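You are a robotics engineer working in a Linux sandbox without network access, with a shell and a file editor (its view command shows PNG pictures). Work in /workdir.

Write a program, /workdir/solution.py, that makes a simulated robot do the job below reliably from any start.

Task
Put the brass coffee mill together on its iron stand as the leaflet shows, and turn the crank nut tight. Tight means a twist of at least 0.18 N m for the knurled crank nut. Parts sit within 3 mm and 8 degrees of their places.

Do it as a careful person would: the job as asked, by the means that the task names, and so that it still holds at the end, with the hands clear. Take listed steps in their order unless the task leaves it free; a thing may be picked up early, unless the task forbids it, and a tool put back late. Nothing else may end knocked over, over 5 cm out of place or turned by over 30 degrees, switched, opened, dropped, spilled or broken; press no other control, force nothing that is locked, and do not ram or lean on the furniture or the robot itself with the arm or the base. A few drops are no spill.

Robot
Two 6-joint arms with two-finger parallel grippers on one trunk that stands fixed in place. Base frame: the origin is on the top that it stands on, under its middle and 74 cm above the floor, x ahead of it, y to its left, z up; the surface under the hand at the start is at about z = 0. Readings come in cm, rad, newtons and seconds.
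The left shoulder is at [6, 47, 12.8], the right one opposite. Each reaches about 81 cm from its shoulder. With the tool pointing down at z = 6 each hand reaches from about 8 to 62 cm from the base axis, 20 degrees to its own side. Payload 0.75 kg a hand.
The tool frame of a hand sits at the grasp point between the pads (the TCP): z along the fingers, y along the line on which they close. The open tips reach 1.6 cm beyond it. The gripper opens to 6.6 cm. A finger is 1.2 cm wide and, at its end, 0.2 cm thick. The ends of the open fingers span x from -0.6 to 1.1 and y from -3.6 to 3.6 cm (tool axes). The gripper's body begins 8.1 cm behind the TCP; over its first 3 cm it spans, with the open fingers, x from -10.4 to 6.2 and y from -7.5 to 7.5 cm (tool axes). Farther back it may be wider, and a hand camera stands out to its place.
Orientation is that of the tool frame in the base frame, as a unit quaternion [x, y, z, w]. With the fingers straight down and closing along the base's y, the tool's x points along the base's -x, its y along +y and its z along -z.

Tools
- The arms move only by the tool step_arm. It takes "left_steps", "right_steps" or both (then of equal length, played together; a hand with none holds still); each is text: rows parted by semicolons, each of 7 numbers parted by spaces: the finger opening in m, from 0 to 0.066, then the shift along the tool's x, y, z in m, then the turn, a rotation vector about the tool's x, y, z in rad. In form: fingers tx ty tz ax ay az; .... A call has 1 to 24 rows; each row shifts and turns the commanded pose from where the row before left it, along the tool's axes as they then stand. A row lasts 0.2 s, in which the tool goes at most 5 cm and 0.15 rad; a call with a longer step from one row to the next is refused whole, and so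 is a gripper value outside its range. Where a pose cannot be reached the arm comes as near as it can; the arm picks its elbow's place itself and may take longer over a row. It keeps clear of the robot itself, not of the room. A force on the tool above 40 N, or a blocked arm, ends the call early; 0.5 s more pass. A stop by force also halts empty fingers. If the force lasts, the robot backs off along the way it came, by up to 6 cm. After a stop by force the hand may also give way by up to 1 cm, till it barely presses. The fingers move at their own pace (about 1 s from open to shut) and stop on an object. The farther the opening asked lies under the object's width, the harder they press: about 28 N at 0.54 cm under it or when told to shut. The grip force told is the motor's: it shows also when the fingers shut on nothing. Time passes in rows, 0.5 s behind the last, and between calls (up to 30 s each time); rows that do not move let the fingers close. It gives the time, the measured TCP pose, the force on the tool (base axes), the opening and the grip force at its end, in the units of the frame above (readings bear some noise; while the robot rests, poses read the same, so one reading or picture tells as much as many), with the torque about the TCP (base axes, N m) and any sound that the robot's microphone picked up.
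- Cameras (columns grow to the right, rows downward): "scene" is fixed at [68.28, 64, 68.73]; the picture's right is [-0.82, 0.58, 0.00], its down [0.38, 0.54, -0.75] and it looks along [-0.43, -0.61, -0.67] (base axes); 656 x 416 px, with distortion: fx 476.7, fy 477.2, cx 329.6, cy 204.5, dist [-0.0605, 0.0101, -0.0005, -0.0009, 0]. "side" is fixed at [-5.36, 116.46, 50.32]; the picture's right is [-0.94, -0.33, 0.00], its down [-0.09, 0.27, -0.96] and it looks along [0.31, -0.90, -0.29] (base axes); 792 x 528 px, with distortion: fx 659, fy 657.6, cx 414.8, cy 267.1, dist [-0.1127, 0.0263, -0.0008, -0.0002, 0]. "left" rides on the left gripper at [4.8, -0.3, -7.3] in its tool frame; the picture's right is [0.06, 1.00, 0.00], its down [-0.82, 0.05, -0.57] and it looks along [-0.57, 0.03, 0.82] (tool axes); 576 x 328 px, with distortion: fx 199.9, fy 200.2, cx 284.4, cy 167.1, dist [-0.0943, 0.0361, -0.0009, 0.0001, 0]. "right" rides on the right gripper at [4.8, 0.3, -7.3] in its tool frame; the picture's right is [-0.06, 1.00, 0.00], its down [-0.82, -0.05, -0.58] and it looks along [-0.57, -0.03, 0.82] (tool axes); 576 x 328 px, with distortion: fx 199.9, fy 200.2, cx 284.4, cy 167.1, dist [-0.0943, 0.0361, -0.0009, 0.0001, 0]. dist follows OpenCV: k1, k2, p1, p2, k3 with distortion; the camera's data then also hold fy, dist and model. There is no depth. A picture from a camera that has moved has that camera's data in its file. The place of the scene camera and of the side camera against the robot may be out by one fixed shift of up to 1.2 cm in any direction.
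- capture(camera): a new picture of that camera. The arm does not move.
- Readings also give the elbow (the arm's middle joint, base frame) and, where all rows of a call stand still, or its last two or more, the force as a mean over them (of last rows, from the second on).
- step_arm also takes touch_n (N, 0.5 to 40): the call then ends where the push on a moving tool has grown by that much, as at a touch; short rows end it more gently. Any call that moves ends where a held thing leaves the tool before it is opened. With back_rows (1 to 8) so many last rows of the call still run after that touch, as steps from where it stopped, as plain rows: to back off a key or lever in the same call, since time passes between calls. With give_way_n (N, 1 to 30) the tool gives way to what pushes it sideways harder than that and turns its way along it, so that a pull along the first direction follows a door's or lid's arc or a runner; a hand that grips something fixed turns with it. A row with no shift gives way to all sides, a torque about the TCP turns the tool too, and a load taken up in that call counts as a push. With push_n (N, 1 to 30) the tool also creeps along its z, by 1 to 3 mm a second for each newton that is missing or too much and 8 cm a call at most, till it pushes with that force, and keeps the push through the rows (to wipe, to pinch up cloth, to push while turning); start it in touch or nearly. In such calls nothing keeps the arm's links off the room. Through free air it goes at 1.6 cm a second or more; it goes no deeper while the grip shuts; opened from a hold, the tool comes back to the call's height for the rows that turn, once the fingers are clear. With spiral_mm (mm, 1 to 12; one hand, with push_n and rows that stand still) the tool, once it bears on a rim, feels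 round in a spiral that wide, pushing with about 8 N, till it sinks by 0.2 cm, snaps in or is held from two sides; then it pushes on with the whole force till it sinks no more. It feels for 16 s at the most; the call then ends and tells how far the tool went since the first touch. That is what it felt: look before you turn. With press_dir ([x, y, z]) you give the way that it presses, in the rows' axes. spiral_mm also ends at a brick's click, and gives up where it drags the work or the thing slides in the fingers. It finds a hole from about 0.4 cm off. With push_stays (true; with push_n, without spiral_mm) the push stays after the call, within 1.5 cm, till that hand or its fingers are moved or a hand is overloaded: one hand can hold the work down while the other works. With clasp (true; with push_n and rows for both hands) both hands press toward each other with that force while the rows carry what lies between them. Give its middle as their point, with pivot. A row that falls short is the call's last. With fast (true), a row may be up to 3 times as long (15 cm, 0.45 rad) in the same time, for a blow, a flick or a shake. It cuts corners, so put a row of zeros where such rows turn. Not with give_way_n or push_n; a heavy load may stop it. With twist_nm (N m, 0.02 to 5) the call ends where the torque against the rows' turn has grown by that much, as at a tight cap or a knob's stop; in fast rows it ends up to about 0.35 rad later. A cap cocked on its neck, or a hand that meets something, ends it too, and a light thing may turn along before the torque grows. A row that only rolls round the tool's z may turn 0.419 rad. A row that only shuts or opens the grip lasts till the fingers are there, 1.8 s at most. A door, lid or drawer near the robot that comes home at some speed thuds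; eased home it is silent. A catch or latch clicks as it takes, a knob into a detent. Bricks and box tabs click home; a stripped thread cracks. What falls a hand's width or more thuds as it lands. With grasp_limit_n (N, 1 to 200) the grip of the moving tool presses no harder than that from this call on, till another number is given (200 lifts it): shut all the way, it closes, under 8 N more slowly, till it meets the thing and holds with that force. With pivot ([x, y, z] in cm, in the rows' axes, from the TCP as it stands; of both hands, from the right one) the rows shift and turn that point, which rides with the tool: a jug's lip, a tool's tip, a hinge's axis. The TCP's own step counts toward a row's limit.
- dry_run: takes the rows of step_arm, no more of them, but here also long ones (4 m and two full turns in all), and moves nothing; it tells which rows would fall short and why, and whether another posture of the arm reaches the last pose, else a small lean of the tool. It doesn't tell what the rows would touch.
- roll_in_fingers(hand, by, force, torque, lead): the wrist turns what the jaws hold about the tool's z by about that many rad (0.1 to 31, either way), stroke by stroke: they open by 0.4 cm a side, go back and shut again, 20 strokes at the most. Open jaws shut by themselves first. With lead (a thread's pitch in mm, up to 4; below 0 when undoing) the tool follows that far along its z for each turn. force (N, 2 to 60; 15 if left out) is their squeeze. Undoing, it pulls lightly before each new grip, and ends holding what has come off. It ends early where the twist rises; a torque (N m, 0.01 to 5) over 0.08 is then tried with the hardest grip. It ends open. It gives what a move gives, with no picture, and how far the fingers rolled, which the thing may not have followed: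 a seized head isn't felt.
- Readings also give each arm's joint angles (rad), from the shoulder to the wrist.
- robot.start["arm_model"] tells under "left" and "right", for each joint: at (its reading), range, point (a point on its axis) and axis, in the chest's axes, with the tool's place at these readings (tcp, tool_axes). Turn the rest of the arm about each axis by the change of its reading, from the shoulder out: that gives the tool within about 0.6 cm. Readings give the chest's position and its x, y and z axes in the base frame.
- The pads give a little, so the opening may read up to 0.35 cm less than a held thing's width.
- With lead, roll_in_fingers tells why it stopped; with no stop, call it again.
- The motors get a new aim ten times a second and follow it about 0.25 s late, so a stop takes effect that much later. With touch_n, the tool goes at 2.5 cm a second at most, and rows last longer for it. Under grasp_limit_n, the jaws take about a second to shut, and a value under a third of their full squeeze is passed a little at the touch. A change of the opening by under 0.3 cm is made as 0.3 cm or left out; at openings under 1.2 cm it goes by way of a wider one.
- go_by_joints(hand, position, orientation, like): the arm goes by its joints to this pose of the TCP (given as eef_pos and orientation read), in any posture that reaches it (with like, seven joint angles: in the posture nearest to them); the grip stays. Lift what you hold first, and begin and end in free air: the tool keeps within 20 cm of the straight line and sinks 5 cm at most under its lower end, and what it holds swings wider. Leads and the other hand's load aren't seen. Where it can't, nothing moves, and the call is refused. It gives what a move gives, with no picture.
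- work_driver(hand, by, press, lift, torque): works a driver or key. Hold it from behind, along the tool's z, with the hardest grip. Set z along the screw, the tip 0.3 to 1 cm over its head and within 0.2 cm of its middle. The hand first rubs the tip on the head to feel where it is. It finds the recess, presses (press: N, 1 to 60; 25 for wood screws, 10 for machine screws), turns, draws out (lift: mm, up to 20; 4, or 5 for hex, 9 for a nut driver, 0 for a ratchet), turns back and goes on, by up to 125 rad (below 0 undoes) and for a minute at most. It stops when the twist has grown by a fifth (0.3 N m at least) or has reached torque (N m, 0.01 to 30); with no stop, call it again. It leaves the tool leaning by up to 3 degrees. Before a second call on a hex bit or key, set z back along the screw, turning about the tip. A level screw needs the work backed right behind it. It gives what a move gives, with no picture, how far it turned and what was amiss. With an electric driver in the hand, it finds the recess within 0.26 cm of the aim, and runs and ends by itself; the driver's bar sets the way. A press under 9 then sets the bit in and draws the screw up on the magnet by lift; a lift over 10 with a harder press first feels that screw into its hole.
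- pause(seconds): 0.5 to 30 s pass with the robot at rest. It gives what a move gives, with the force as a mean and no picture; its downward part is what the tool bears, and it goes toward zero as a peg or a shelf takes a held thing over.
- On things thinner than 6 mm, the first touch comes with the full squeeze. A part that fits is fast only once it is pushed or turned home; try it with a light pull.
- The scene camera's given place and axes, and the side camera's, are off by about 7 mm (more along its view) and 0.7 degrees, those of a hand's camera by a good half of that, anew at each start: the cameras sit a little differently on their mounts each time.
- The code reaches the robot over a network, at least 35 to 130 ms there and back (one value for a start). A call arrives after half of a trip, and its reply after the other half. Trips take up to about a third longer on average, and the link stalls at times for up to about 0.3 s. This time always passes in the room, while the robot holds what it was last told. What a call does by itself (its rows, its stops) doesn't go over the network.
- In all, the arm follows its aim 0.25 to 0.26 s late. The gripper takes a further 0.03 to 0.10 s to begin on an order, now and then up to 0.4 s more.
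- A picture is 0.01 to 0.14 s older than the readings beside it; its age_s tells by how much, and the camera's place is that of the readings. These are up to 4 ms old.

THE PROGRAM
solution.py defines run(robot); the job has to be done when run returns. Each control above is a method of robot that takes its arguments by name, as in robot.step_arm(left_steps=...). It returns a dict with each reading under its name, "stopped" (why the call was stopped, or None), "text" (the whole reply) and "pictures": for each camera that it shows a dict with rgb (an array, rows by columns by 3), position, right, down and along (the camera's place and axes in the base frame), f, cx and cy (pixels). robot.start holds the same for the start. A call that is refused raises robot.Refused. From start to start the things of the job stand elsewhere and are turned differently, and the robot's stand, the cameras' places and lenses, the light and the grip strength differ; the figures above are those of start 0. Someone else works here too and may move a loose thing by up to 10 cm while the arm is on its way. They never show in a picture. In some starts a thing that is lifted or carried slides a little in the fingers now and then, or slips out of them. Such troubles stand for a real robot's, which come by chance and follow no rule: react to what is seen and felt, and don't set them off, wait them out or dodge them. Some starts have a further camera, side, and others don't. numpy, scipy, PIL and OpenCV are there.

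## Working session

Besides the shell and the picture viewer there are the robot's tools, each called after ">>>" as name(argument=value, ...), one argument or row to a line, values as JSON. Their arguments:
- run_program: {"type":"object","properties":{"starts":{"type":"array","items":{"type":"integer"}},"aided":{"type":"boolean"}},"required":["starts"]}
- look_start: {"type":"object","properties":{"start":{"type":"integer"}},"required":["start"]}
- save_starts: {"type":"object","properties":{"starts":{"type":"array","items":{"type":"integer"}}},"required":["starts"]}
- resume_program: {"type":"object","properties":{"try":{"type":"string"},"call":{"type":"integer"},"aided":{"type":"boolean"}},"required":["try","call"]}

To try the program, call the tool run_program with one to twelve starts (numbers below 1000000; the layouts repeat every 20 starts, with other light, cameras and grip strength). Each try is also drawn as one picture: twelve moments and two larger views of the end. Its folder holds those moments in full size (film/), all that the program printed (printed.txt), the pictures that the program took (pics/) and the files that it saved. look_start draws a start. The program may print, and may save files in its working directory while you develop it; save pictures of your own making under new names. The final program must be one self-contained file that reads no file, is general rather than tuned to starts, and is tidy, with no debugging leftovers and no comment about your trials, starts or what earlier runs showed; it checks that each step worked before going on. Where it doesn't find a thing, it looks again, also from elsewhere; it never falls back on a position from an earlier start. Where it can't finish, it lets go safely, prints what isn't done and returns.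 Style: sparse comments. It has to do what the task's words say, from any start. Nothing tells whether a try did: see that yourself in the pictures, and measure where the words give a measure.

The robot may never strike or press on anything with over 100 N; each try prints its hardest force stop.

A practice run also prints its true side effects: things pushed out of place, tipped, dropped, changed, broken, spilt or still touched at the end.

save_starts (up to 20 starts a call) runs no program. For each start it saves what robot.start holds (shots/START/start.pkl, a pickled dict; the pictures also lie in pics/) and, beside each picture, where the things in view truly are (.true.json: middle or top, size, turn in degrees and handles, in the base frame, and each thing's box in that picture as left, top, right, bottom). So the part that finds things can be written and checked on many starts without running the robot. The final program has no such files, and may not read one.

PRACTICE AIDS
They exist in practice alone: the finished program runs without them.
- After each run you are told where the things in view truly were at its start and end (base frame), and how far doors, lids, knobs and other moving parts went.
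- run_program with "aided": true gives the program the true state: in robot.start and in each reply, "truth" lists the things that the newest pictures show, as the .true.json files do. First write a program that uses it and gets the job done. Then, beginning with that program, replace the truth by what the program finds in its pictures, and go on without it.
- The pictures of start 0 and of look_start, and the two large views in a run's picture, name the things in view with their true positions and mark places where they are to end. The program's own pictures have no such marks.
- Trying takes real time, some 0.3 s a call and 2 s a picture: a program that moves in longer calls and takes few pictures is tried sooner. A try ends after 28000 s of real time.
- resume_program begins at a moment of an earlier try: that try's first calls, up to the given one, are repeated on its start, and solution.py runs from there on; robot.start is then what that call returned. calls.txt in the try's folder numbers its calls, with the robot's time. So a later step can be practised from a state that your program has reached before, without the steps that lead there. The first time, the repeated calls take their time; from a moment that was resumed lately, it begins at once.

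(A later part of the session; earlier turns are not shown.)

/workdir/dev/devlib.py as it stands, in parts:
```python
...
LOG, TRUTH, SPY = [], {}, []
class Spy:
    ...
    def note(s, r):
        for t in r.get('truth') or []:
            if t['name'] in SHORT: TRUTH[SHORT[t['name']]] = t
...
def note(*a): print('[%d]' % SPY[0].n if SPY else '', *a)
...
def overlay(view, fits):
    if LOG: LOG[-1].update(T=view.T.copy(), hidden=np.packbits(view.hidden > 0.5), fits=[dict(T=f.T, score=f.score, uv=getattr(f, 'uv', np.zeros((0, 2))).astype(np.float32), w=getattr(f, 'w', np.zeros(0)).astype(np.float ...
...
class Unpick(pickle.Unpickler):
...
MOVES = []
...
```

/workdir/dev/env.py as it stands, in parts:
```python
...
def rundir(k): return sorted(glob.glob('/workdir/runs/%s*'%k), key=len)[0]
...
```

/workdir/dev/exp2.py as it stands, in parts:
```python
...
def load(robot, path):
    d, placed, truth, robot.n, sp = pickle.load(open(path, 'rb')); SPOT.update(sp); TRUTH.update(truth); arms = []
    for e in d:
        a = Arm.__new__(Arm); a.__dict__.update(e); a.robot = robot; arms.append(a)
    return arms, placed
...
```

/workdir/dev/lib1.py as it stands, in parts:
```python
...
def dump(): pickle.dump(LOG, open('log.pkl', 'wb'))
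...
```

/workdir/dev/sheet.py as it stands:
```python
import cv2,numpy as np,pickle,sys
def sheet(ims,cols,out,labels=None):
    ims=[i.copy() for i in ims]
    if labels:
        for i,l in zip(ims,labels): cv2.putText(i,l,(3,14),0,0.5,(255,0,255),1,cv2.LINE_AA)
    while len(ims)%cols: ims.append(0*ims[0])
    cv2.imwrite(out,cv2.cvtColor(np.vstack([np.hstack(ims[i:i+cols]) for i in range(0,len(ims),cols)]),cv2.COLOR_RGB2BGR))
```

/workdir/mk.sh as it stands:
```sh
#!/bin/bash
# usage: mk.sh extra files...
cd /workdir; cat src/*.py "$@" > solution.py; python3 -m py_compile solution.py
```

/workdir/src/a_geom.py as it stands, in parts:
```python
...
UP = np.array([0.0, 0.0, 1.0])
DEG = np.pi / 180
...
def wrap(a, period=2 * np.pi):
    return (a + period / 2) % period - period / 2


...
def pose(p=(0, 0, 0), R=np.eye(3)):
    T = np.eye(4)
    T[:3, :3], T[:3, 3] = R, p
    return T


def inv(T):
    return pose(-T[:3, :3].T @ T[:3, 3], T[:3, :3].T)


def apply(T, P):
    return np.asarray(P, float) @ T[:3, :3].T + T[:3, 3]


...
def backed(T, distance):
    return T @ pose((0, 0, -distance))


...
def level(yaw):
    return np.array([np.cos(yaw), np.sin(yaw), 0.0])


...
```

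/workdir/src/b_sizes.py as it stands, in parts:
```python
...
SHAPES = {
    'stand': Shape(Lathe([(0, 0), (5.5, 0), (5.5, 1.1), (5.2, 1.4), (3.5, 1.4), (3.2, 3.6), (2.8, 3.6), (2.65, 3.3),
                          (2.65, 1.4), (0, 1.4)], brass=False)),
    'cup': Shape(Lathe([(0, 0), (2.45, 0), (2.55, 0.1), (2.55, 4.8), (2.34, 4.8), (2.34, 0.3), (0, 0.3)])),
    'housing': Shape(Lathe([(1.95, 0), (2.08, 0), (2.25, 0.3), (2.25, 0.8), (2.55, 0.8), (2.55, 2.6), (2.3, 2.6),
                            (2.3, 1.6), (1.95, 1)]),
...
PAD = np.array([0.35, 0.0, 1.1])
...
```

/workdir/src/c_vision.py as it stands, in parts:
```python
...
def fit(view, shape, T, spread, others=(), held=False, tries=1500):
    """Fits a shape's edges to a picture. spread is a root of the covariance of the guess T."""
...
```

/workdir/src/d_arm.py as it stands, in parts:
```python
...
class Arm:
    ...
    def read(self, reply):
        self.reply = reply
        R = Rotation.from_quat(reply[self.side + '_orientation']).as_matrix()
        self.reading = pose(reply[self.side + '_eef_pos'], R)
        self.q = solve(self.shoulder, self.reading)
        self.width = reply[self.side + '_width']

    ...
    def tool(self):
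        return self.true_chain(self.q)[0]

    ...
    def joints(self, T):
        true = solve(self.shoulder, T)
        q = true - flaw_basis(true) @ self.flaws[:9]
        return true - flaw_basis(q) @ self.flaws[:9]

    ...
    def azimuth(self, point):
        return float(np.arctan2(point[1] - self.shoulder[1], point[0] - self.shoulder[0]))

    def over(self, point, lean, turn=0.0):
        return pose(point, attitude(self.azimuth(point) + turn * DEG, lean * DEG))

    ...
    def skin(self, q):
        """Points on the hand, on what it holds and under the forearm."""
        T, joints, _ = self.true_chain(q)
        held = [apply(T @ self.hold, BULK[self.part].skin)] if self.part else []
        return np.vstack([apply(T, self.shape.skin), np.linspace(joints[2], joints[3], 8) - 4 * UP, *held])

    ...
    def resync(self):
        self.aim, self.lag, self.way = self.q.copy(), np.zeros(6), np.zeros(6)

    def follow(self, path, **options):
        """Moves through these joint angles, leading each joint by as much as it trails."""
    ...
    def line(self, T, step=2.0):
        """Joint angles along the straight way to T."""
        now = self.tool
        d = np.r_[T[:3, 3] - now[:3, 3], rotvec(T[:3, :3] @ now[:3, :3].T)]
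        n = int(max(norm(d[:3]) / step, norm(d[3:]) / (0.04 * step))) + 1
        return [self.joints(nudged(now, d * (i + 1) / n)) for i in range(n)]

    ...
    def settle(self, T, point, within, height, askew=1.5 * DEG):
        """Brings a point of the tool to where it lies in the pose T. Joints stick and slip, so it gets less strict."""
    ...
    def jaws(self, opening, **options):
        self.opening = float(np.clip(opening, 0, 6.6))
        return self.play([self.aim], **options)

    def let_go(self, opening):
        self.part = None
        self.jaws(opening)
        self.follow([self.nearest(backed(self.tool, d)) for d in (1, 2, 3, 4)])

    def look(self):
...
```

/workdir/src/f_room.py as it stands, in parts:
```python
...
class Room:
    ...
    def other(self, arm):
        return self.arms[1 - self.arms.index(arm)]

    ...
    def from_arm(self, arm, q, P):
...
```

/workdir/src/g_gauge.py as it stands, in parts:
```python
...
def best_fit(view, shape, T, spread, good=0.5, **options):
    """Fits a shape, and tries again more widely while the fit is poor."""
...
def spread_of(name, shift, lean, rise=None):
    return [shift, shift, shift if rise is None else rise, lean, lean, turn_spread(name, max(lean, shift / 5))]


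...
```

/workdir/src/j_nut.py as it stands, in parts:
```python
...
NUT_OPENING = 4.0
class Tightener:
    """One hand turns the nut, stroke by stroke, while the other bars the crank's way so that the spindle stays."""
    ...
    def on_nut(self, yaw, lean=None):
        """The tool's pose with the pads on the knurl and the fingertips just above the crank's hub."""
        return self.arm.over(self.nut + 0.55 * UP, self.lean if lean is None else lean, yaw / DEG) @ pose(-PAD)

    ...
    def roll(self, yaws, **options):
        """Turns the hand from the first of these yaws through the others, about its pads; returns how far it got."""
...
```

```bash
cd /workdir && ls runs | tail -8; cut -c1-330 runs/026_start0/printed.txt | head -50; cat dev/plan1.py; cat dev/env.py
```

```text
022_start0
022_start14
022_start19
022_start3
023_start0
024_start14
025_start3
026_start0
[3] nut-spi -179 cra-spi 8 crank 147 t1 nut [33.0, -0.5, 20.5]
[5] grip [-0.12 -0.12  0.46] 2.33 28.2 raw -0.06
[14] press -28:0.01 -31:-0.06 -35:0.07 -38:0.03 -42:0.06 -45:0.06 -49:0.03 -52:0.04 -56:0.04 2.33 [-0.31 -0.23  0.64]
[15] unwound -55 raw -0.09
[18] nut-spi 161 cra-spi 8 crank 145 t1 nut [33.0, -0.5, 20.5]
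[23] grip [-0.06 -0.09  0.74] 2.48 27.8 raw -0.05
[32] press -28:0.06 -31:0.08 -35:0.06 -38:0.07 -42:0.07 -45:0.17 -48:0.20 -51:0.15 -55:0.15 2.51 [ 0.03 -0.18  0.75]
[33] unwound -51 raw -0.09
[36] nut-spi 142 cra-spi 8 crank 146 t0 nut [33.0, -0.5, 20.5]
[37] grip [ 0.03 -0.05  0.5 ] 2.33 28.3 raw 0.00
[46] press -28:-0.02 -31:0.08 -34:0.09 -38:0.08 -41:0.10 -45:0.07 -48:0.06 -52:0.08 -55:0.07 2.33 [-0.18 -0.17  0.71]
[47] unwound -54 raw -0.09
[50] nut-spi 119 cra-spi 9 crank 145 t1 nut [33.0, -0.6, 20.5]
[54] grip [0.02 0.05 0.57] 2.48 27.7 raw 0.08
[63] press -28:0.09 -32:0.13 -35:0.09 -38:0.19 -42:0.16 -45:0.10 -49:0.05 -52:0.04 -56:-0.03 2.33 [0.17 0.03 0.84]
[64] unwound -55 raw -0.09
[67] nut-spi 110 cra-spi 11 crank 151 t0 nut [33.0, -0.6, 20.5]
[70] grip [ 0.13 -0.01  0.59] 2.48 27.8 raw 0.08
[79] press -28:-0.01 -31:0.08 -35:0.19 -38:0.23 -42:0.16 -46:0.09 -49:0.02 -53:0.01 -56:-0.01 2.33 [ 0.41 -0.07  0.58]
[80] unwound -56 raw -0.10
[83] nut-spi 110 cra-spi 11 crank 148 t0 nut [32.9, -0.7, 20.5]
[85] grip [ 0.07 -0.15  0.55] 2.45 28.0 raw 0.06
[94] press -28:-0.09 -31:-0.04 -34:0.21 -38:0.24 -41:0.18 -45:0.18 -48:0.13 -52:0.09 -56:-0.05 2.33 [ 0.   -0.27  0.81]
[95] unwound -56 raw -0.11
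[98] nut-spi 108 cra-spi 10 crank 151 t0 nut [33.0, -0.7, 20.5]
exec(open('/workdir/dev/env.py').read())
LAY = pickle.load(open('/workdir/dev/layouts.pkl', 'rb'))
STAT = dict(rows=0, minc=9)
def play(s, aims, **o):
    s.aim = s.q = np.array(aims[-1]); STAT['rows'] += len(aims); s.width = s.grip_width if s.part else s.opening; return True
Arm.play = play
Arm.follow = lambda s, path, **o: play(s, path)
route0 = Room.route
def route(s, arm, goal):
    path = route0(s, arm, goal)
    if path is None: OUT.append('(noway)'); return None
    c = s.clearance(arm, [arm.q] + path)
    if c.min() < min(1.5, c[0] - .2, c[-1] - .2): OUT.append('(way %.1f)' % c.min())
    return path
Room.route = route
note = lambda *a: a[0] == 'post' and OUT.append(a[2])
def setup(k):
    job = Job(Fake(pickle.load(open('/workdir/shots/%d/start.pkl' % k, 'rb')))); lay = LAY[k]; room = job.room
    b = np.array(lay.get('white prep board', dict(centre=[22, 2, 0]))['centre']) * [1, 1, 0]; room.board = pose(b)
    for n in SHAPES:
        t = lay[n]; d = np.array(t['centre']) - b; out = np.array([np.sign(d[0]), 0, 0]) if abs(d[0]) - 15 > abs(d[1]) - 30 else np.array([0, np.sign(d[1]), 0])
        room.map.spots[n] = Spot(n, tpose(n, lay, UP * np.cos(t['tilt'] * DEG) + out * np.sin(t['tilt'] * DEG)))
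    for a in room.arms: a.q = a.joints(a.at_side(20, 38, 26, 0)); a.opening = 6.6
    job.builder.square = (k * 23 % 90) * DEG
    return job
def plan(job):
    room, B = job.room, job.builder
    for n, step in STEPS.items():
        try:
            T = room.map.spots[n].T; cost, arm, grip = B.choose_grip(n, T); other = room.other(arm)
            busy = [arm.joints(backed(T @ grip, d)) for d in (0, 6)] + B.postures(arm, n, inv(grip))
            w = job.scout.watch(other, step.watch_height, busy)
            OUT.append('%s:%s%.0f c%.0f%s' % (n[:3], arm.side[0].upper(), np.arccos(-grip[2, 2]) / DEG, cost, '' if w else ' P'))
            arm.opening = step.opening; room.go(arm, backed(T @ grip, 6)); arm.q = arm.nearest(raised(T @ grip, 3.5))
            room.map.spots.pop(n); arm.part, arm.hold, arm.grip_width, arm.width = n, inv(grip), step.width, step.width
            if n == 'spindle': room.holder = T
            if n == 'crank': B.aim_crank(arm); OUT.append('+%.0f' % B.placing_cost(arm, n, arm.hold))
            hover = apply(room.stand, step.hover * UP)
            room.go(arm, B.holding(arm, arm.hold, hover - 4 * level(arm.azimuth(hover))))
            if not job.scout.watch(other, step.watch_height, B.postures(arm, n, arm.hold)): OUT.append('NOWATCH')
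            arm.q = B.postures(arm, n, arm.hold)[-1]; part = arm.tool @ arm.hold; arm.let_go(step.opening)
            room.stack[n] = pose((0, 0, step.seat), part[:3, :3])
        except Trouble as e: OUT.append('FAIL %s %s' % (n, e)); return
    try:
        t = Tightener(job.scout); arm = t.arm; arm.opening = 4.0; OUT.append('sweep %s l%d %.1f %.1f' % (arm.side[0], t.lean, t.yaws[0], t.yaws[-1]))
        room.park(room.other(arm)); room.go(arm, backed(t.on_nut(t.yaws[len(t.yaws) // 2]), 3)); t.brace()
        arm.q = arm.joints(t.on_nut(t.yaws[-3])); arm.let_go(4.6); room.other(arm).let_go(0); job.withdraw()
    except Trouble as e: OUT.append('FAIL %s' % e)
if __name__ == '__main__':
  for k in map(int, sys.argv[1:]):
    t0 = time.time(); STAT['rows'] = 0; OUT = []
    plan(setup(k))
    print(k, ' '.join(OUT), 'rows', STAT['rows'], 'cpu %.0f' % (time.time() - t0))
import sys, glob, pickle, os
os.environ['OMP_NUM_THREADS']='1'
for f in sorted(glob.glob('/workdir/src/*.py'))+['/workdir/dev/devlib.py']: exec(compile(open(f).read(), f, 'exec'))
sys.path.insert(0,'/workdir/dev')
from sheet import sheet
def rundir(k): return sorted(glob.glob('/workdir/runs/%s*'%k), key=len)[0]
def loadlog(k): return pickle.load(open(rundir(k)+'/log.pkl','rb'))
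class Fake:
    def __init__(s, start): s.start = start
def surveyset(k):
    d = rundir(k); start = pickle.load(open(d + '/start.pkl', 'rb')); L = loadlog(k)
    arms = [Arm(Fake(start), s) for s in ('left', 'right')]; views = []
    for a in arms:
        a.find_mount([View(e['pic']) for e in L if e['cam'] == a.side])
    for e in L:
        a = arms[e['cam'] == 'right']; a.read(e['read'])
        v = View(e['pic']); v.arm, v.q, v.T = a, a.q.copy(), a.camera(a.q); v.mask_fingers(a.tool, a.width); views.append(v)
    return arms, views, L[-1]['truth']
import json
def picfiles(k):
    f = [p for p in glob.glob(rundir(k) + '/pics/*.png') if not os.path.basename(p).startswith('000_')]
    return sorted(f, key=lambda p: int(os.path.basename(p).split('_')[0]))
def loadpic(p):
    d = json.load(open(p[:-4] + '.json')); d['rgb'] = cv2.imread(p)[:, :, ::-1].copy(); return d
def loadstate(k, name):
    return Unpick(open(sorted(glob.glob(rundir(k) + '/state_%s*.pkl' % name))[0], 'rb')).load()[0]
def review(job, k, i, L=None, width=None):
    """the view of picture i of a run"""
    L = L or loadlog(k); e = L[i]; arm = job.arms[e['cam'] == 'right']; v = View(loadpic(picfiles(k)[i - len(L)]))
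    q = solve(arm.shoulder, v.T @ inv(arm.given_mount)); v.arm, v.q, v.T = arm, q, e.get('T', arm.camera(q))
    if 'hidden' in e: v.hidden = np.unpackbits(e['hidden'])[:v.hidden.size].reshape(v.hidden.shape).astype(np.float32)
    else: v.mask_fingers(arm.true_chain(q)[0], width or 6.6)
    return v
```

```bash
cd /workdir && cut -c1-330 runs/025_start3/printed.txt 2>/dev/null | head -40; cut -c1-330 runs/026_start3/printed.txt 2>/dev/null | head -40; cat src/b_shapes.py
```

```text
[3] nut-spi -86 cra-spi 8 crank 150 t1 nut [28.6, -2.9, 20.5]
[11] grip [-0.04  0.02  0.31] 2.43 32.9 raw -0.01
[27] press -68:-0.04 -72:-0.01 -75:0.00 -78:0.12 -81:0.15 -85:0.14 -89:0.15 -92:0.12 -95:0.18 -99:0.14 -102:0.18 -106:0.15 -109:0.16 -112:0.12 -116:0.17 -119:0.24 2.32 [-0.04 -0.12  0.22]
[28] unwound -113 raw -0.06
[31] nut-spi -126 cra-spi 9 crank 153 t1 nut [28.7, -2.9, 20.5]
[34] grip [ 0.01 -0.08  0.47] 2.32 33.3 raw 0.10
[44] press -68:-0.02 -71:-0.02 -75:0.22 -78:0.19 -82:0.18 -85:0.19 -88:0.17 -92:0.19 -95:0.23 -99:0.22 2.32 [-0.15 -0.18  0.5 ]
[45] unwound -93 raw -0.04
[48] nut-spi -148 cra-spi 11 crank 151 t1 nut [28.6, -2.9, 20.5]
[54] grip [-0.06  0.02  0.7 ] 2.47 33.0 raw -0.10
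[64] press -68:-0.07 -71:0.20 -75:0.26 -78:0.26 -81:0.26 -85:0.24 -88:0.24 -92:0.27 -95:0.12 -98:0.15 2.51 [-0.23 -0.    0.75]
[65] unwound -95 raw -0.09
[68] nut-spi -167 cra-spi 11 crank 149 t1 nut [28.6, -3.0, 20.5]
[75] grip [-0.03  0.04  0.47] 2.32 32.8 raw 0.02
[84] press -68:0.02 -71:0.25 -75:0.25 -78:0.25 -82:0.32 -85:0.28 -88:0.27 -92:0.29 -95:0.30 2.32 [-0.1  -0.01  0.47]
[85] unwound -88 raw -0.06
[88] nut-spi 171 cra-spi 10 crank 152 t1 nut [28.6, -3.0, 20.5]
[94] grip [ 0.   -0.03  0.28] 2.47 32.7 raw 0.03
[109] press -68:-0.03 -71:0.13 -75:0.15 -79:0.03 -82:0.00 -86:-0.04 -89:-0.03 -92:-0.03 -95:0.29 -99:0.29 -102:0.30 -106:0.27 -109:0.33 -112:0.30 -116:0.35 2.32 [-0.05 -0.41  0.02]
[110] unwound -107 raw -0.05
[113] nut-spi 155 cra-spi 11 crank 150 t1 nut [28.7, -3.1, 20.5]
[117] grip [ 0.02 -0.02  0.39] 2.32 32.9 raw 0.14
[121] press -68:0.31 -71:0.32 -74:0.39 -77:0.50 2.36 [-0.06 -0.27  0.36]
[122] unwound -65 raw -0.07
[125] nut-spi 151 cra-spi 10 crank 150 t1 nut [28.6, -3.1, 20.5]
[129] grip [-0.1  -0.04  0.7 ] 2.32 33.4 raw -0.08
[133] press -68:-0.03 -71:0.25 -75:0.34 -77:0.48 2.36 [-0.18 -0.17  0.68]
[134] unwound -66 raw -0.07
[137] nut-spi 150 cra-spi 11 crank 151 t1 nut [28.6, -3.1, 20.5]
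# ---------------------------------------------------------------- shapes

class Lathe:
    """A solid of revolution about an upright axis; outline is (radius, height), anticlockwise."""

    def __init__(self, outline, at=(0, 0, 0), brass=True):
        self.outline, self.at, self.brass = outline, np.array(at, float), brass
        self.a = np.array(outline, float)
        self.e = np.roll(self.a, -1, 0) - self.a
        self.n = unit(self.e[:, ::-1] * [1, -1])

    def moved(self, dz):
        return Lathe(self.outline, self.at + dz * UP, self.brass)

    def hits(self, eye, D):
        """For each ray eye + t D and each face, the least t at which they meet."""
        c, a, e, n = eye - self.at, self.a, self.e, self.n
        w = (n * a).sum(1)
        u0, u1, k = w - n[:, 1] * c[2], -n[:, 1] * D[:, 2:], n[:, 0] ** 2
        A = k * (D[:, :2] ** 2).sum(1)[:, None] - u1 * u1
        B = k * (D[:, :2] @ c[:2])[:, None] - u0 * u1
        disc = B * B - A * (k * (c[:2] @ c[:2]) - u0 * u0)
        out = np.full(A.shape, np.inf)
        with np.errstate(all='ignore'):
            for sign in (1, -1):
                t = (sign * np.sqrt(np.maximum(disc, 0)) - B) / A
                r, z = np.hypot(c[0] + t * D[:, :1], c[1] + t * D[:, 1:2]), c[2] + t * D[:, 2:]
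                f = ((r - a[:, 0]) * e[:, 0] + (z - a[:, 1]) * e[:, 1]) / (e * e).sum(1)
                on = (f >= 0) & (f <= 1) & (t > 0) & (np.abs(r * n[:, 0] + z * n[:, 1] - w) < 1e-3)
                out = np.where(on & (t < out), t, out)
        return out

    def lines(self, eye, density):
        """Points on outlines and creases as seen from the eye, their tangents, and which are outlines."""
        c = eye - self.at
        far, towards = np.hypot(c[0], c[1]) + 1e-9, np.arctan2(c[1], c[0])
        for (r, z), e, n1, n2 in zip(self.a, self.e, np.roll(self.n, 1, 0), self.n):
            step = np.hypot(far, c[2] - z) / density
            if r > 0:
                phi = np.linspace(0, 2 * np.pi, max(12, int(2 * np.pi * r / step)), endpoint=False)
                f1, f2 = (n[0] * (far * np.cos(phi) - r) + n[1] * (c[2] - z) > 0 for n in (n1, n2))
                outline = (f1 != f2) & (n1[0] * n2[1] > n1[1] * n2[0])
                keep = outline | (f1 & f2 & (n1 @ n2 < 0.6))
                cos, sin = np.cos(phi[keep] + towards), np.sin(phi[keep] + towards)
                yield np.c_[r * cos, r * sin, z + 0 * cos] + self.at, np.c_[-sin, cos, 0 * cos], outline[keep]
            if n2[0] > 0.02 and abs(r - n2[1] * (c[2] - z) / n2[0]) < far:
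                half = np.arccos((r - n2[1] * (c[2] - z) / n2[0]) / far)
                count = max(1, round(norm(e) / step))
                f = (np.arange(count) + 0.5) / count
                for phi in (towards + half, towards - half):
                    out = np.array([np.cos(phi), np.sin(phi)])
                    yield (np.c_[np.outer(r + f * e[0], out), z + f * e[1]] + self.at,
                           np.tile(unit(np.r_[e[0] * out, e[1]]), (count, 1)), np.ones(count, bool))


def outside(*excess):
    """Signed distance from a solid, given how far points lie beyond each of its bounds."""
    return np.sqrt(sum(np.maximum(e, 0) ** 2 for e in excess)) + np.minimum(functools.reduce(np.maximum, excess), 0)


class Drum:
    def __init__(self, radius, height, x=0.0):
        self.radius, self.height, self.x = radius, height, x

    def distance(self, P):
        x, y, z = P.T
        return outside(np.hypot(x - self.x, y) - self.radius, np.abs(z - self.height / 2) - self.height / 2)

    def skin(self):
        heights = np.linspace(0, self.height, int(self.height / 2.5) + 2)
        return np.vstack([circle(12) * self.radius + (self.x, 0, z) for z in heights])


class Box:
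    def __init__(self, low, high, brass=True):
        self.low, self.high, self.brass = np.array(low, float), np.array(high, float), brass

    def moved(self, dz):
        return Box(self.low + dz * UP, self.high + dz * UP, self.brass)

    def distance(self, P):
        return outside(*(np.abs(P - (self.low + self.high) / 2) - (self.high - self.low) / 2).T)

    def skin(self):
        P = np.array(list(itertools.product(*(np.linspace(a, b, int((b - a) / 2.6) + 2)
                                              for a, b in zip(self.low, self.high)))))
        return P[self.distance(P) > -0.01]

    def hits(self, eye, D):
        a, b = (self.low - eye) / (D + 1e-12), (self.high - eye) / (D + 1e-12)
        near, far = np.minimum(a, b).max(1), np.maximum(a, b).min(1)
        return np.where((near < far)[:, None], np.c_[near, far], np.inf)

    def lines(self, eye, density):
        ends = np.array([self.low, self.high])
        facing = np.array([eye < self.low, eye > self.high])
        for axis, s1, s2 in itertools.product(range(3), (0, 1), (0, 1)):
            i, j = (axis + 1) % 3, (axis + 2) % 3
            if facing[s1, i] or facing[s2, j]:
                count = max(1, round(np.ptp(ends[:, axis]) * density / norm(eye - ends.mean(0))))
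                P = np.zeros((count, 3))
                P[:, i], P[:, j] = ends[s1, i], ends[s2, j]
                P[:, axis] = np.linspace(*ends[:, axis], 2 * count + 1)[1::2]
                yield P, np.tile(np.eye(3)[axis], (count, 1)), np.full(count, facing[s1, i] != facing[s2, j])


class Shape:
    def __init__(self, *solids):
        self.solids = solids

    def skin(self):
        return np.vstack([solid.skin() for solid in self.solids])

    def distance(self, T, P):
        P = apply(inv(T), P)
        return functools.reduce(np.minimum, (solid.distance(P) for solid in self.solids))

    def hits(self, eye, P):
        return np.hstack([solid.hits(eye, P - eye) for solid in self.solids])

    def first_hit(self, eye, P):
        """How far along the way from the eye to each point the shape is first met."""
        return self.hits(eye, P).min(1)

    def edges(self, eye, density):
        """Visible edge points, their tangents and weights, and which of them bound brass."""
        lines = [(*line, np.full(len(line[0]), solid.brass)) for solid in self.solids
                 for line in solid.lines(eye, density)]
        P, tangent, outline, brass = (np.concatenate(column) for column in zip(*lines))
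        gap = (self.hits(eye, P) - 1) * np.linalg.norm(P - eye, axis=1)[:, None]
        visible = gap.min(1) > -0.12
        outer = outline & ~((gap > 0.25) & np.isfinite(gap)).any(1)
        return P[visible], tangent[visible], (0.4 + 0.3 * outline + 0.3 * outer)[visible], (brass & outer)[visible]
```

```bash
cd /workdir && cat > dev/t15.py <<'EOF'
exec(open('/workdir/dev/env.py').read())
M = pickle.load(open(rundir(sys.argv[1]) + '/moves.pkl', 'rb')) if os.path.exists(rundir(sys.argv[1]) + '/moves.pkl') else None
print(M is None, os.listdir(rundir(sys.argv[1])))
EOF
python3 dev/t15.py 026_start0; sed -n 66,96p runs/026_start0/calls.txt | cut -c1-250
```

```text
True ['film', 'calls.txt', 'solution.py', 'printed.txt', 'pics', 'film.png']
66 104.8 s capture
67 108.0 s step_arm
68 108.1 s capture
69 109.6 s step_arm
70 109.6 s capture
71 110.9 s step_arm
72 111.7 s step_arm
73 113.4 s step_arm
74 114.8 s step_arm
75 114.9 s capture
76 117.8 s step_arm
77 117.9 s capture
78 118.0 s capture
79 119.3 s step_arm
80 119.4 s capture
81 119.6 s capture
82 120.6 s step_arm
83 121.6 s step_arm
84 122.4 s step_arm
85 123.4 s step_arm
86 124.2 s step_arm
87 124.9 s step_arm
88 125.0 s capture
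89 125.2 s capture
90 126.1 s step_arm
91 127.0 s step_arm
92 127.8 s step_arm
93 128.8 s step_arm
94 129.6 s step_arm
95 130.6 s step_arm
96 131.6 s step_arm
```

```bash
cd /workdir && cat > dev/x5.py <<'EOF'
def resume_job(spy, path):
    job, truth, _ = Unpick(open(path, 'rb')).load()
    for arm in job.room.arms:
        arm.robot = spy; arm.read(spy.start); arm.resync(); arm.opening = 0.0
    return job
def nut_truth():
    return 'n-s %d c-s %d cr %d t%d %s' % (wrap(TRUTH['nut']['yaw'] - TRUTH['spindle']['yaw'], 360), wrap(TRUTH['crank']['yaw'] - TRUTH['spindle']['yaw'], 90), TRUTH['crank']['yaw'], TRUTH['crank']['tilt'], TRUTH['nut']['centre'])
def firm(t, start, top, step=0.06, verbose=False, end=None):
    arm = t.arm; view = arm.look()
    found = best_fit(view, SHAPES['nut'], pose(t.nut), spread_of('nut', 0.2, 0.02, 0.15), held=True)
    t.nut[:2] = apply(found.T, 0.7 * UP)[:2]
    arm.settle(t.on_nut(start), PAD, 0.07, 0.12, 3 * DEG); arm.jaws(0)
    yaw, log = start, []
    note('grip', apply(arm.tool, PAD) - t.nut, arm.width, 'raw %.2f' % arm.twist, nut_truth())
    while yaw > (t.yaws[-1] if end is None else end) + 0.03 and arm.width > 1.5:
        yaw = min(t.roll([yaw, yaw - step]), yaw - 0.2 * step); tw = arm.twist - t.friction
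        log.append('%.0f:%.2f/%.2f' % (yaw / DEG, tw, arm.width))
        if verbose:
            view = arm.look(); f = fit(view, SHAPES['nut'], pose(t.nut), np.array(spread_of('nut', 0.2, 0.02, 0.15)), held=True); overlay(view, [f])
            note(log[-1], 'nut in tool', apply(inv(arm.tool), apply(f.T, 0.55 * UP)) - PAD, 'F', np.array(arm.reply[arm.side + '_contact_force']) @ arm.tool[:3, :3], 'lag', (arm.lag * 1000).astype(int), nut_truth())
        if tw > top: break
    if not verbose: note('press', ' '.join(log))
    yaw = t.roll([yaw, yaw + 0.01 + 0.45 * max(tw, 0)]); arm.jaws(NUT_OPENING)
    t.roll(np.linspace(yaw, start, 3), fast=True)
def move_post(t, turn, lean=48):
    arm, room = t.arm, t.room; post, axis = room.other(arm), apply(room.stand, 19.4 * UP)
    post.let_go(0)
    way = arm.azimuth(axis) - np.sign(arm.shoulder[1]) * turn * DEG; point = axis + 7.3 * level(way)
    T = post.over(point, lean, wrap(way + np.pi - post.azimuth(point)) / 2 / DEG) @ pose((-PAD[0], 0, 0))
    note('post', post.joints(T), room.from_arm(post, post.joints(T), np.vstack([arm.skin(arm.joints(t.on_nut(y))) for y in t.yaws])).min())
    post.follow(post.line(backed(T, 4))); post.settle(T, PAD, 0.2, 0.2)
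def run(robot):
    spy = Spy(robot)
    try:
        job = resume_job(spy, '/workdir/runs/022_start0/state_tighten_753.pkl'); t = Tightener(job.scout); t.nut = np.array([33.2, -0.43, 19.7]); t.idle = [0.12]
        start = -25 * DEG; t.arm.jaws(NUT_OPENING); t.roll(np.linspace(t.yaws[-1], start, 4), fast=True)
        for k in range(4): firm(t, start, 0.45)
        firm(t, start, 0.45, verbose=True)
        t.roll(np.linspace(start, 20 * DEG, 3), fast=True); firm(t, 20 * DEG, 0.45, end=-20 * DEG); t.roll(np.linspace(20 * DEG, start, 3), fast=True)
        move_post(t, 130)
        for k in range(3): firm(t, start, 0.45)
        firm(t, start, 0.45, verbose=True)
    except Exception: print(traceback.format_exc()[-900:])
    pickle.dump(LOG, open('log.pkl', 'wb')); pickle.dump(MOVES, open('moves.pkl', 'wb'))
EOF
./mk.sh dev/devlib.py dev/x5.py; grep -n "post\|sweep" runs/022_start0/printed.txt | head
```

```text
165:[753] sweep right 12 0.42000000000000004 -0.9800000000000001
166:[755] post [-1.13 -0.04  1.91  0.29  0.47 -0.46] cost 2.3
```

>>> resume_program(
  try="022_start0",
  call=1024,
  aided=true,
)

```text
start 0: the program ran to its end; ended at 1025 s after 7 calls; force stops 0; side effects: mill nut is still touched; picture: runs/027_start0/film.png
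truly, at the start (base frame, cm): iron mill stand middle [33.1, -0.6, 3.0], turned -84.0 degrees; brass grounds cup middle [35.4, 33.6, 3.1], turned -32.0 degrees; brass burr housing middle [29.0, 25.0, 2.5], turned -90.0 degrees; steel burr spindle middle [44.0, -11.0, 8.4], turned -90.0 degrees; steel ring burr middle [28.9, 10.0, 2.4], turned -45.0 degrees; engraved hopper barrel middle [45.2, -4.1, 4.7], turned -91.0 degrees; spoked spindle bearing middle [51.2, 29.8, 2.6], turned -41.0 degrees; domed mill cover middle [47.8, -26.8, 2.1], turned 29.0 degrees; brass mill crank middle [39.6, -19.8, 2.9], turned 76.0 degrees; knurled crank nut middle [44.1, 10.7, 2.1], turned -113.0 degrees; white prep board middle [37.0, 2.0, 1.3], turned -90.0 degrees; coffee mill leaflet middle [62.8, 2.0, 13.3], turned -90.0 degrees; oblong dish middle [36.0, -41.0, 1.0], turned -90.0 degrees; olive soap middle [44.0, -41.0, 1.4], turned -90.0 degrees
truly, at the end (base frame, cm): iron mill stand middle [33.1, -0.6, 3.0], turned -84.0 degrees; brass grounds cup middle [33.0, -0.6, 5.0], turned -125.0 degrees; brass burr housing middle [33.1, -0.6, 7.9], turned -121.0 degrees; engraved hopper barrel middle [32.9, -0.5, 12.7], turned -78.0 degrees; spoked spindle bearing middle [33.0, -0.5, 17.0], turned -84.0 degrees; domed mill cover middle [33.0, -0.6, 17.5], turned 66.0 degrees; brass mill crank middle [29.8, 1.1, 20.2], turned 154.0 degrees; knurled crank nut middle [33.0, -0.5, 20.5], turned -122.0 degrees; white prep board middle [37.0, 2.0, 1.3], turned -90.0 degrees; coffee mill leaflet middle [62.8, 2.0, 13.3], turned -90.0 degrees
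Traceback (most recent call last):
  File "solution.py", line 1860, in run
    for k in range(4): firm(t, start, 0.45)
                       ~~~~^^^^^^^^^^^^^^^^
  File "solution.py", line 1837, in firm
    note('grip', apply(arm.tool, PAD) - t.nut, arm.width, 'raw %.2f' % arm.twist, nut_truth())
                                                                                  ~~~~~~~~~^^
  File "solution.py", line 1830, in nut_truth
    return 'n-s %d c-s %d cr %d t%d %s' % (wrap(TRUTH['nut']['yaw'] - TRUTH['spindle']['yaw'], 360), wrap(TRUTH['crank']['yaw'] - TRUTH['spindle']['yaw'], 90), TRUTH['crank']['yaw'], TRUTH['crank']['tilt'], TRUTH['nut']['centre'])
                                                                      ~~~~~^^^^^^^^^^^
KeyError: 'spindle'
```

```bash
cd /workdir && python3 - <<'EOF'
s=open('dev/x5.py').read()
a=s.index("    return 'n-s"); b=s.index("def firm")
s=s[:a]+"    return 'n-c %d cr %d t%d %s' % (wrap(TRUTH['nut']['yaw'] - TRUTH['crank']['yaw'], 360), TRUTH['crank']['yaw'], TRUTH['crank']['tilt'], TRUTH['nut']['centre'])\n"+s[b:]
open('dev/x5.py','w').write(s)
EOF
./mk.sh dev/devlib.py dev/x5.py; head -3 runs/026_start0/calls.txt; wc -l runs/026_start0/calls.txt runs/027_start0/calls.txt; tail -3 runs/027_start0/calls.txt
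```

```text
1 2.0 s step_arm
2 4.8 s step_arm
3 5.7 s step_arm
 1122 runs/026_start0/calls.txt
 1031 runs/027_start0/calls.txt
 2153 total
1029 1023.2 s step_arm
1030 1023.9 s step_arm
1031 1025.1 s step_arm
```

>>> resume_program(
  try="022_start0",
  call=1024,
  aided=true,
)

```text
start 0: the program ran to its end; ended at 1206 s after 247 calls; force stops 0; side effects: none; picture: runs/028_start0/film.png
truly, at the start (base frame, cm): iron mill stand middle [33.1, -0.6, 3.0], turned -84.0 degrees; brass grounds cup middle [35.4, 33.6, 3.1], turned -32.0 degrees; brass burr housing middle [29.0, 25.0, 2.5], turned -90.0 degrees; steel burr spindle middle [44.0, -11.0, 8.4], turned -90.0 degrees; steel ring burr middle [28.9, 10.0, 2.4], turned -45.0 degrees; engraved hopper barrel middle [45.2, -4.1, 4.7], turned -91.0 degrees; spoked spindle bearing middle [51.2, 29.8, 2.6], turned -41.0 degrees; domed mill cover middle [47.8, -26.8, 2.1], turned 29.0 degrees; brass mill crank middle [39.6, -19.8, 2.9], turned 76.0 degrees; knurled crank nut middle [44.1, 10.7, 2.1], turned -113.0 degrees; white prep board middle [37.0, 2.0, 1.3], turned -90.0 degrees; coffee mill leaflet middle [62.8, 2.0, 13.3], turned -90.0 degrees; oblong dish middle [36.0, -41.0, 1.0], turned -90.0 degrees; olive soap middle [44.0, -41.0, 1.4], turned -90.0 degrees
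truly, at the end (base frame, cm): iron mill stand middle [33.1, -0.6, 3.0], turned -84.0 degrees; brass grounds cup middle [33.1, -0.6, 5.0], turned -126.0 degrees; brass burr housing middle [33.1, -0.6, 7.9], turned -123.0 degrees; engraved hopper barrel middle [33.0, -0.6, 12.7], turned -80.0 degrees; spoked spindle bearing middle [33.1, -0.6, 17.0], turned -87.0 degrees; domed mill cover middle [33.1, -0.6, 17.5], turned 64.0 degrees; brass mill crank middle [33.8, 3.0, 20.2], turned 79.0 degrees; knurled crank nut middle [33.1, -0.5, 20.5], turned 102.0 degrees; white prep board middle [37.0, 2.0, 1.3], turned -90.0 degrees; coffee mill leaflet middle [62.8, 2.0, 13.3], turned -90.0 degrees; oblong dish middle [36.0, -41.0, 1.0], turned -90.0 degrees
-c 23 cr 85 t0 [33.1, -0.6, 20.5]
[210] -42:-0.01/2.48 nut in tool [-0.04 -0.01 -0.18] F [ 3.89 -4.8  -1.12] lag [ 3 -2 -5 -7 -2  0] n-c 23 cr 81 t0 [33.1, -0.6, 20.5]
[212] -44:-0.02/2.48 nut in tool [-0.04 -0.01 -0.18] F [ 8.89 -9.75 -0.9 ] lag [  6  -3  -1 -13  -3  29] n-c 24 cr 79 t1 [33.1, -0.6, 20.5]
[214] -45:-0.04/2.48 nut in tool [-0.03 -0.01 -0.19] F [ 8.25 -9.04 -1.9 ] lag [ 0 -4  9  1 -6  0] n-c 23 cr 79 t1 [33.1, -0.6, 20.5]
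[216] -45:-0.04/2.48 nut in tool [-0.03 -0.01 -0.18] F [ 7.73 -9.21 -1.58] lag [  7  14 -16  -9  12  62] n-c 23 cr 79 t1 [33.1, -0.6, 20.5]
[218] -46:-0.01/2.48 nut in tool [-0.04 -0.01 -0.18] F [ 7.27 -8.08 -1.7 ] lag [ 0 -2  5  0 -3  0] n-c 23 cr 79 t1 [33.1, -0.6, 20.5]
[220] -47:-0.05/2.48 nut in tool [-0.03 -0.01 -0.18] F [ 6.43 -9.05 -1.5 ] lag [  8  17 -21 -10  16  62] n-c 23 cr 79 t1 [33.1, -0.5, 20.5]
[222] -47:-0.03/2.48 nut in tool [-0.04 -0.01 -0.18] F [ 5.88 -7.44 -1.4 ] lag [ 0 -3  8 -1 -5  2] n-c 23 cr 79 t1 [33.1, -0.5, 20.5]
[224] -48:-0.06/2.48 nut in tool [-0.04 -0.01 -0.18] F [ 6.39 -7.91 -1.61] lag [  8  15 -18 -11  15  64] n-c 23 cr 79 t1 [33.1, -0.5, 20.5]
[226] -49:-0.06/2.48 nut in tool [-0.03 -0.01 -0.19] F [ 6.59 -6.54 -0.85] lag [ 0 -4  8  0 -5  2] n-c 23 cr 79 t1 [33.1, -0.5, 20.5]
[228] -49:-0.01/2.48 nut in tool [-0.03 -0.01 -0.19] F [ 5.87 -6.52 -1.21] lag [  7  16 -19 -11  16  63] n-c 23 cr 79 t1 [33.1, -0.5, 20.5]
[230] -50:-0.03/2.48 nut in tool [-0.04 -0.01 -0.18] F [ 5.27 -5.76 -0.98] lag [ 0 -4  8  0 -4  2] n-c 23 cr 79 t1 [33.1, -0.5, 20.5]
[232] -51:-0.05/2.48 nut in tool [-0.04 -0.01 -0.18] F [ 5.05 -7.08 -0.81] lag [  7  16 -21 -10  17  63] n-c 23 cr 79 t1 [33.1, -0.5, 20.5]
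[234] -51:-0.03/2.48 nut in tool [-0.03 -0.01 -0.19] F [ 4.87 -6.11 -0.38] lag [ 0 -4  7  0 -3  2] n-c 23 cr 79 t1 [33.1, -0.5, 20.5]
[236] -52:-0.03/2.48 nut in tool [-0.03 -0.01 -0.19] F [ 5.75 -5.21 -0.99] lag [  7  17 -22 -10  18  62] n-c 23 cr 79 t1 [33.1, -0.5, 20.5]
[238] -53:-0.04/2.48 nut in tool [-0.03 -0.01 -0.19] F [ 5.33 -6.23 -1.81] lag [ 0 -4  7  0 -3  1] n-c 23 cr 79 t1 [33.1, -0.5, 20.5]
[240] -54:-0.04/2.48 nut in tool [-0.04 -0.01 -0.18] F [ 4.47 -5.77 -1.22] lag [  7  18 -24  -9  19  62] n-c 23 cr 79 t1 [33.1, -0.5, 20.5]
[242] -54:-0.06/2.48 nut in tool [-0.04 -0.01 -0.18] F [ 4.13 -5.46 -0.94] lag [ 0 -4  7  0 -3  1] n-c 23 cr 79 t1 [33.1, -0.5, 20.5]
[244] -55:-0.05/2.48 nut in tool [-0.03 -0.01 -0.19] F [ 4.13 -5.46 -0.94] lag [  7  18 -25  -9  20  62] n-c 23 cr 79 t1 [33.1, -0.5, 20.5]
```

```bash
cd /workdir && cut -c1-260 runs/028_start0/printed.txt | head -48
```

```text
[6] grip [-0.01 -0.07  0.51] 2.33 raw 0.11 n-c 83 cr 154 t0 [33.0, -0.5, 20.5]
[15] press -28:-0.01/2.33 -31:-0.07/2.33 -35:0.05/2.33 -38:0.03/2.33 -42:0.11/2.33 -45:0.07/2.33 -48:0.04/2.33 -52:0.03/2.33 -55:0.08/2.33
[29] grip [ 0.02 -0.09  0.45] 2.48 raw -0.05 n-c 62 cr 147 t0 [33.0, -0.6, 20.5]
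[38] press -28:0.02/2.48 -31:0.04/2.48 -35:0.06/2.48 -38:0.05/2.48 -42:0.06/2.48 -45:0.07/2.48 -48:0.15/2.51 -52:0.16/2.51 -56:0.13/2.51
[45] grip [-0.08 -0.16  0.56] 2.33 raw 0.05 n-c 45 cr 147 t1 [32.9, -0.8, 20.5]
[54] press -29:-0.03/2.33 -31:0.04/2.33 -35:0.10/2.33 -38:0.11/2.33 -42:0.09/2.33 -45:0.09/2.33 -49:0.08/2.33 -52:0.14/2.33 -56:0.12/2.33
[61] grip [0.03 0.03 0.58] 2.48 raw 0.09 n-c 20 cr 145 t1 [33.0, -0.6, 20.5]
[70] press -28:0.10/2.48 -32:0.09/2.48 -35:0.06/2.48 -39:0.17/2.51 -42:0.12/2.51 -46:0.06/2.51 -49:-0.01/2.33 -53:-0.01/2.33 -56:0.00/2.33
[77] grip [ 0.   -0.05  0.63] 2.48 raw -0.03 n-c 11 cr 153 t0 [33.0, -0.7, 20.5]
[79] -28:-0.03/2.48 nut in tool [-0.02 -0.01  0.1 ] F [11.11 -5.83  4.26] lag [-4 -2  0  0 -1 -4] n-c 11 cr 150 t0 [33.0, -0.7, 20.6]
[81] -31:-0.00/2.48 nut in tool [-0.02 -0.02  0.1 ] F [12.28 -7.7   3.8 ] lag [-4 -2  4  0 -3 -2] n-c 10 cr 147 t1 [33.0, -0.7, 20.7]
[83] -34:0.06/2.48 nut in tool [-0.01 -0.01  0.08] F [11.71 -8.28  5.38] lag [-3 -1  1 -4 -1  3] n-c 10 cr 144 t1 [32.9, -0.7, 20.6]
[85] -38:0.14/2.48 nut in tool [-0.01 -0.02  0.09] F [ 12.26 -10.65   5.37] lag [ -5  -7  10  -4 -11   6] n-c 9 cr 142 t1 [32.9, -0.7, 20.6]
[87] -41:0.12/2.51 nut in tool [ 0.05 -0.01  0.06] F [ 8.91 -7.37  4.46] lag [-5  0 -1 -3 -1  7] n-c 9 cr 141 t1 [32.8, -0.7, 20.6]
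[89] -45:0.17/2.51 nut in tool [ 0.16 -0.01  0.03] F [-0.11 -0.7   1.06] lag [-3 -8 13 -2 -8 -1] n-c 9 cr 142 t1 [32.9, -0.6, 20.6]
[91] -48:0.07/2.51 nut in tool [ 0.18 -0.01  0.03] F [  9.84 -12.94   6.49] lag [-2 -3  6 -4 -8  7] n-c 9 cr 141 t1 [32.8, -0.7, 20.6]
[93] -52:0.01/2.48 nut in tool [ 0.22 -0.01  0.03] F [  9.92 -12.51   6.15] lag [ -2  -8  15  -2 -13   4] n-c 8 cr 142 t1 [32.8, -0.7, 20.7]
[95] -55:-0.05/2.33 nut in tool [0.47 0.01 0.06] F [  7.31 -11.4    6.09] lag [-2 -6 14 -3 -7 -1] n-c 10 cr 150 t2 [32.6, -0.6, 20.7]
[105] grip [-0.01  0.07  0.66] 2.48 raw 0.01 n-c 9 cr 151 t1 [32.9, -0.6, 20.5]
[117] press 17:-0.05/2.48 13:0.03/2.48 10:0.18/2.48 7:0.13/2.48 4:0.14/2.48 -0:0.09/2.51 -4:0.09/2.51 -7:-0.06/2.33 -11:-0.03/2.33 -14:-0.03/2.33 -18:-0.02/2.33 -21:0.06/2.33
[123] post [-1.38  0.24  1.55  0.75  0.93 -1.25] -0.5166331986664741
[136] grip [ 0.02 -0.09  0.27] 2.33 raw -0.06 n-c 22 cr 168 t0 [33.1, -0.7, 20.4]
[151] press -28:-0.04/2.33 -31:-0.02/2.33 -35:-0.04/2.33 -38:-0.03/2.33 -42:-0.02/2.33 -45:-0.08/2.33 -49:-0.07/2.33 -50:-0.06/2.33 -51:-0.04/2.33 -51:-0.02/2.33 -52:-0.03/2.33 -53:-0.04/2.33 -53:-0.03/2.33 -54:-0.03/2.33 -55:-0.03/2.33
[157] grip [-0.02 -0.08  0.68] 2.48 raw 0.07 n-c 23 cr 153 t0 [33.1, -0.7, 20.5]
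[166] press -29:-0.04/2.48 -32:-0.02/2.48 -35:-0.01/2.48 -39:-0.03/2.48 -42:-0.07/2.48 -45:-0.05/2.48 -49:0.00/2.48 -52:-0.06/2.48 -56:-0.04/2.48
[175] grip [ 0.03 -0.05  0.52] 2.33 raw 0.06 n-c 23 cr 123 t0 [33.1, -0.7, 20.5]
[190] press -28:-0.04/2.33 -32:-0.02/2.33 -35:-0.07/2.33 -38:-0.06/2.33 -42:-0.02/2.33 -45:-0.02/2.33 -49:-0.03/2.33 -50:0.01/2.33 -50:-0.03/2.33 -51:-0.03/2.33 -52:-0.04/2.33 -52:-0.00/2.33 -53:-0.03/2.33 -54:-0.05/2.33 -55:-0.03/2.33
[200] grip [ 0.08 -0.    0.34] 2.48 raw -0.08 n-c 24 cr 98 t0 [33.1, -0.6, 20.5]
[202] -28:-0.06/2.48 nut in tool [-0.04 -0.01 -0.18] F [-1.84 -0.44  0.21] lag [ 0 -3 -2 -2 -3  3] n-c 24 cr 95 t0 [33.1, -0.5, 20.5]
[204] -31:-0.06/2.48 nut in tool [-0.03 -0.01 -0.19] F [ 8.92 -5.87 -1.8 ] lag [ 1 -1 -6 -4 -2  7] n-c 23 cr 92 t0 [33.1, -0.6, 20.5]
[206] -35:-0.07/2.48 nut in tool [-0.04 -0.01 -0.17] F [ 9.45 -7.75 -2.28] lag [ 3 -3 -2 -7 -6  2] n-c 23 cr 88 t0 [33.1, -0.6, 20.5]
[208] -39:-0.02/2.48 nut in tool [-0.03 -0.01 -0.18] F [ 8.19 -8.65 -1.82] lag [ 4 -1 -6 -7 -2  2] n-c 23 cr 85 t0 [33.1, -0.6, 20.5]
[210] -42:-0.01/2.48 nut in tool [-0.04 -0.01 -0.18] F [ 3.89 -4.8  -1.12] lag [ 3 -2 -5 -7 -2  0] n-c 23 cr 81 t0 [33.1, -0.6, 20.5]
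[212] -44:-0.02/2.48 nut in tool [-0.04 -0.01 -0.18] F [ 8.89 -9.75 -0.9 ] lag [  6  -3  -1 -13  -3  29] n-c 24 cr 79 t1 [33.1, -0.6, 20.5]
[214] -45:-0.04/2.48 nut in tool [-0.03 -0.01 -0.19] F [ 8.25 -9.04 -1.9 ] lag [ 0 -4  9  1 -6  0] n-c 23 cr 79 t1 [33.1, -0.6, 20.5]
[216] -45:-0.04/2.48 nut in tool [-0.03 -0.01 -0.18] F [ 7.73 -9.21 -1.58] lag [  7  14 -16  -9  12  62] n-c 23 cr 79 t1 [33.1, -0.6, 20.5]
[218] -46:-0.01/2.48 nut in tool [-0.04 -0.01 -0.18] F [ 7.27 -8.08 -1.7 ] lag [ 0 -2  5  0 -3  0] n-c 23 cr 79 t1 [33.1, -0.6, 20.5]
[220] -47:-0.05/2.48 nut in tool [-0.03 -0.01 -0.18] F [ 6.43 -9.05 -1.5 ] lag [  8  17 -21 -10  16  62] n-c 23 cr 79 t1 [33.1, -0.5, 20.5]
[222] -47:-0.03/2.48 nut in tool [-0.04 -0.01 -0.18] F [ 5.88 -7.44 -1.4 ] lag [ 0 -3  8 -1 -5  2] n-c 23 cr 79 t1 [33.1, -0.5, 20.5]
[224] -48:-0.06/2.48 nut in tool [-0.04 -0.01 -0.18] F [ 6.39 -7.91 -1.61] lag [  8  15 -18 -11  15  64] n-c 23 cr 79 t1 [33.1, -0.5, 20.5]
[226] -49:-0.06/2.48 nut in tool [-0.03 -0.01 -0.19] F [ 6.59 -6.54 -0.85] lag [ 0 -4  8  0 -5  2] n-c 23 cr 79 t1 [33.1, -0.5, 20.5]
[228] -49:-0.01/2.48 nut in tool [-0.03 -0.01 -0.19] F [ 5.87 -6.52 -1.21] lag [  7  16 -19 -11  16  63] n-c 23 cr 79 t1 [33.1, -0.5, 20.5]
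[230] -50:-0.03/2.48 nut in tool [-0.04 -0.01 -0.18] F [ 5.27 -5.76 -0.98] lag [ 0 -4  8  0 -4  2] n-c 23 cr 79 t1 [33.1, -0.5, 20.5]
[232] -51:-0.05/2.48 nut in tool [-0.04 -0.01 -0.18] F [ 5.05 -7.08 -0.81] lag [  7  16 -21 -10  17  63] n-c 23 cr 79 t1 [33.1, -0.5, 20.5]
[234] -51:-0.03/2.48 nut in tool [-0.03 -0.01 -0.19] F [ 4.87 -6.11 -0.38] lag [ 0 -4  7  0 -3  2] n-c 23 cr 79 t1 [33.1, -0.5, 20.5]
[236] -52:-0.03/2.48 nut in tool [-0.03 -0.01 -0.19] F [ 5.75 -5.21 -0.99] lag [  7  17 -22 -10  18  62] n-c 23 cr 79 t1 [33.1, -0.5, 20.5]
[238] -53:-0.04/2.48 nut in tool [-0.03 -0.01 -0.19] F [ 5.33 -6.23 -1.81] lag [ 0 -4  7  0 -3  1] n-c 23 cr 79 t1 [33.1, -0.5, 20.5]
[240] -54:-0.04/2.48 nut in tool [-0.04 -0.01 -0.18] F [ 4.47 -5.77 -1.22] lag [  7  18 -24  -9  19  62] n-c 23 cr 79 t1 [33.1, -0.5, 20.5]
```

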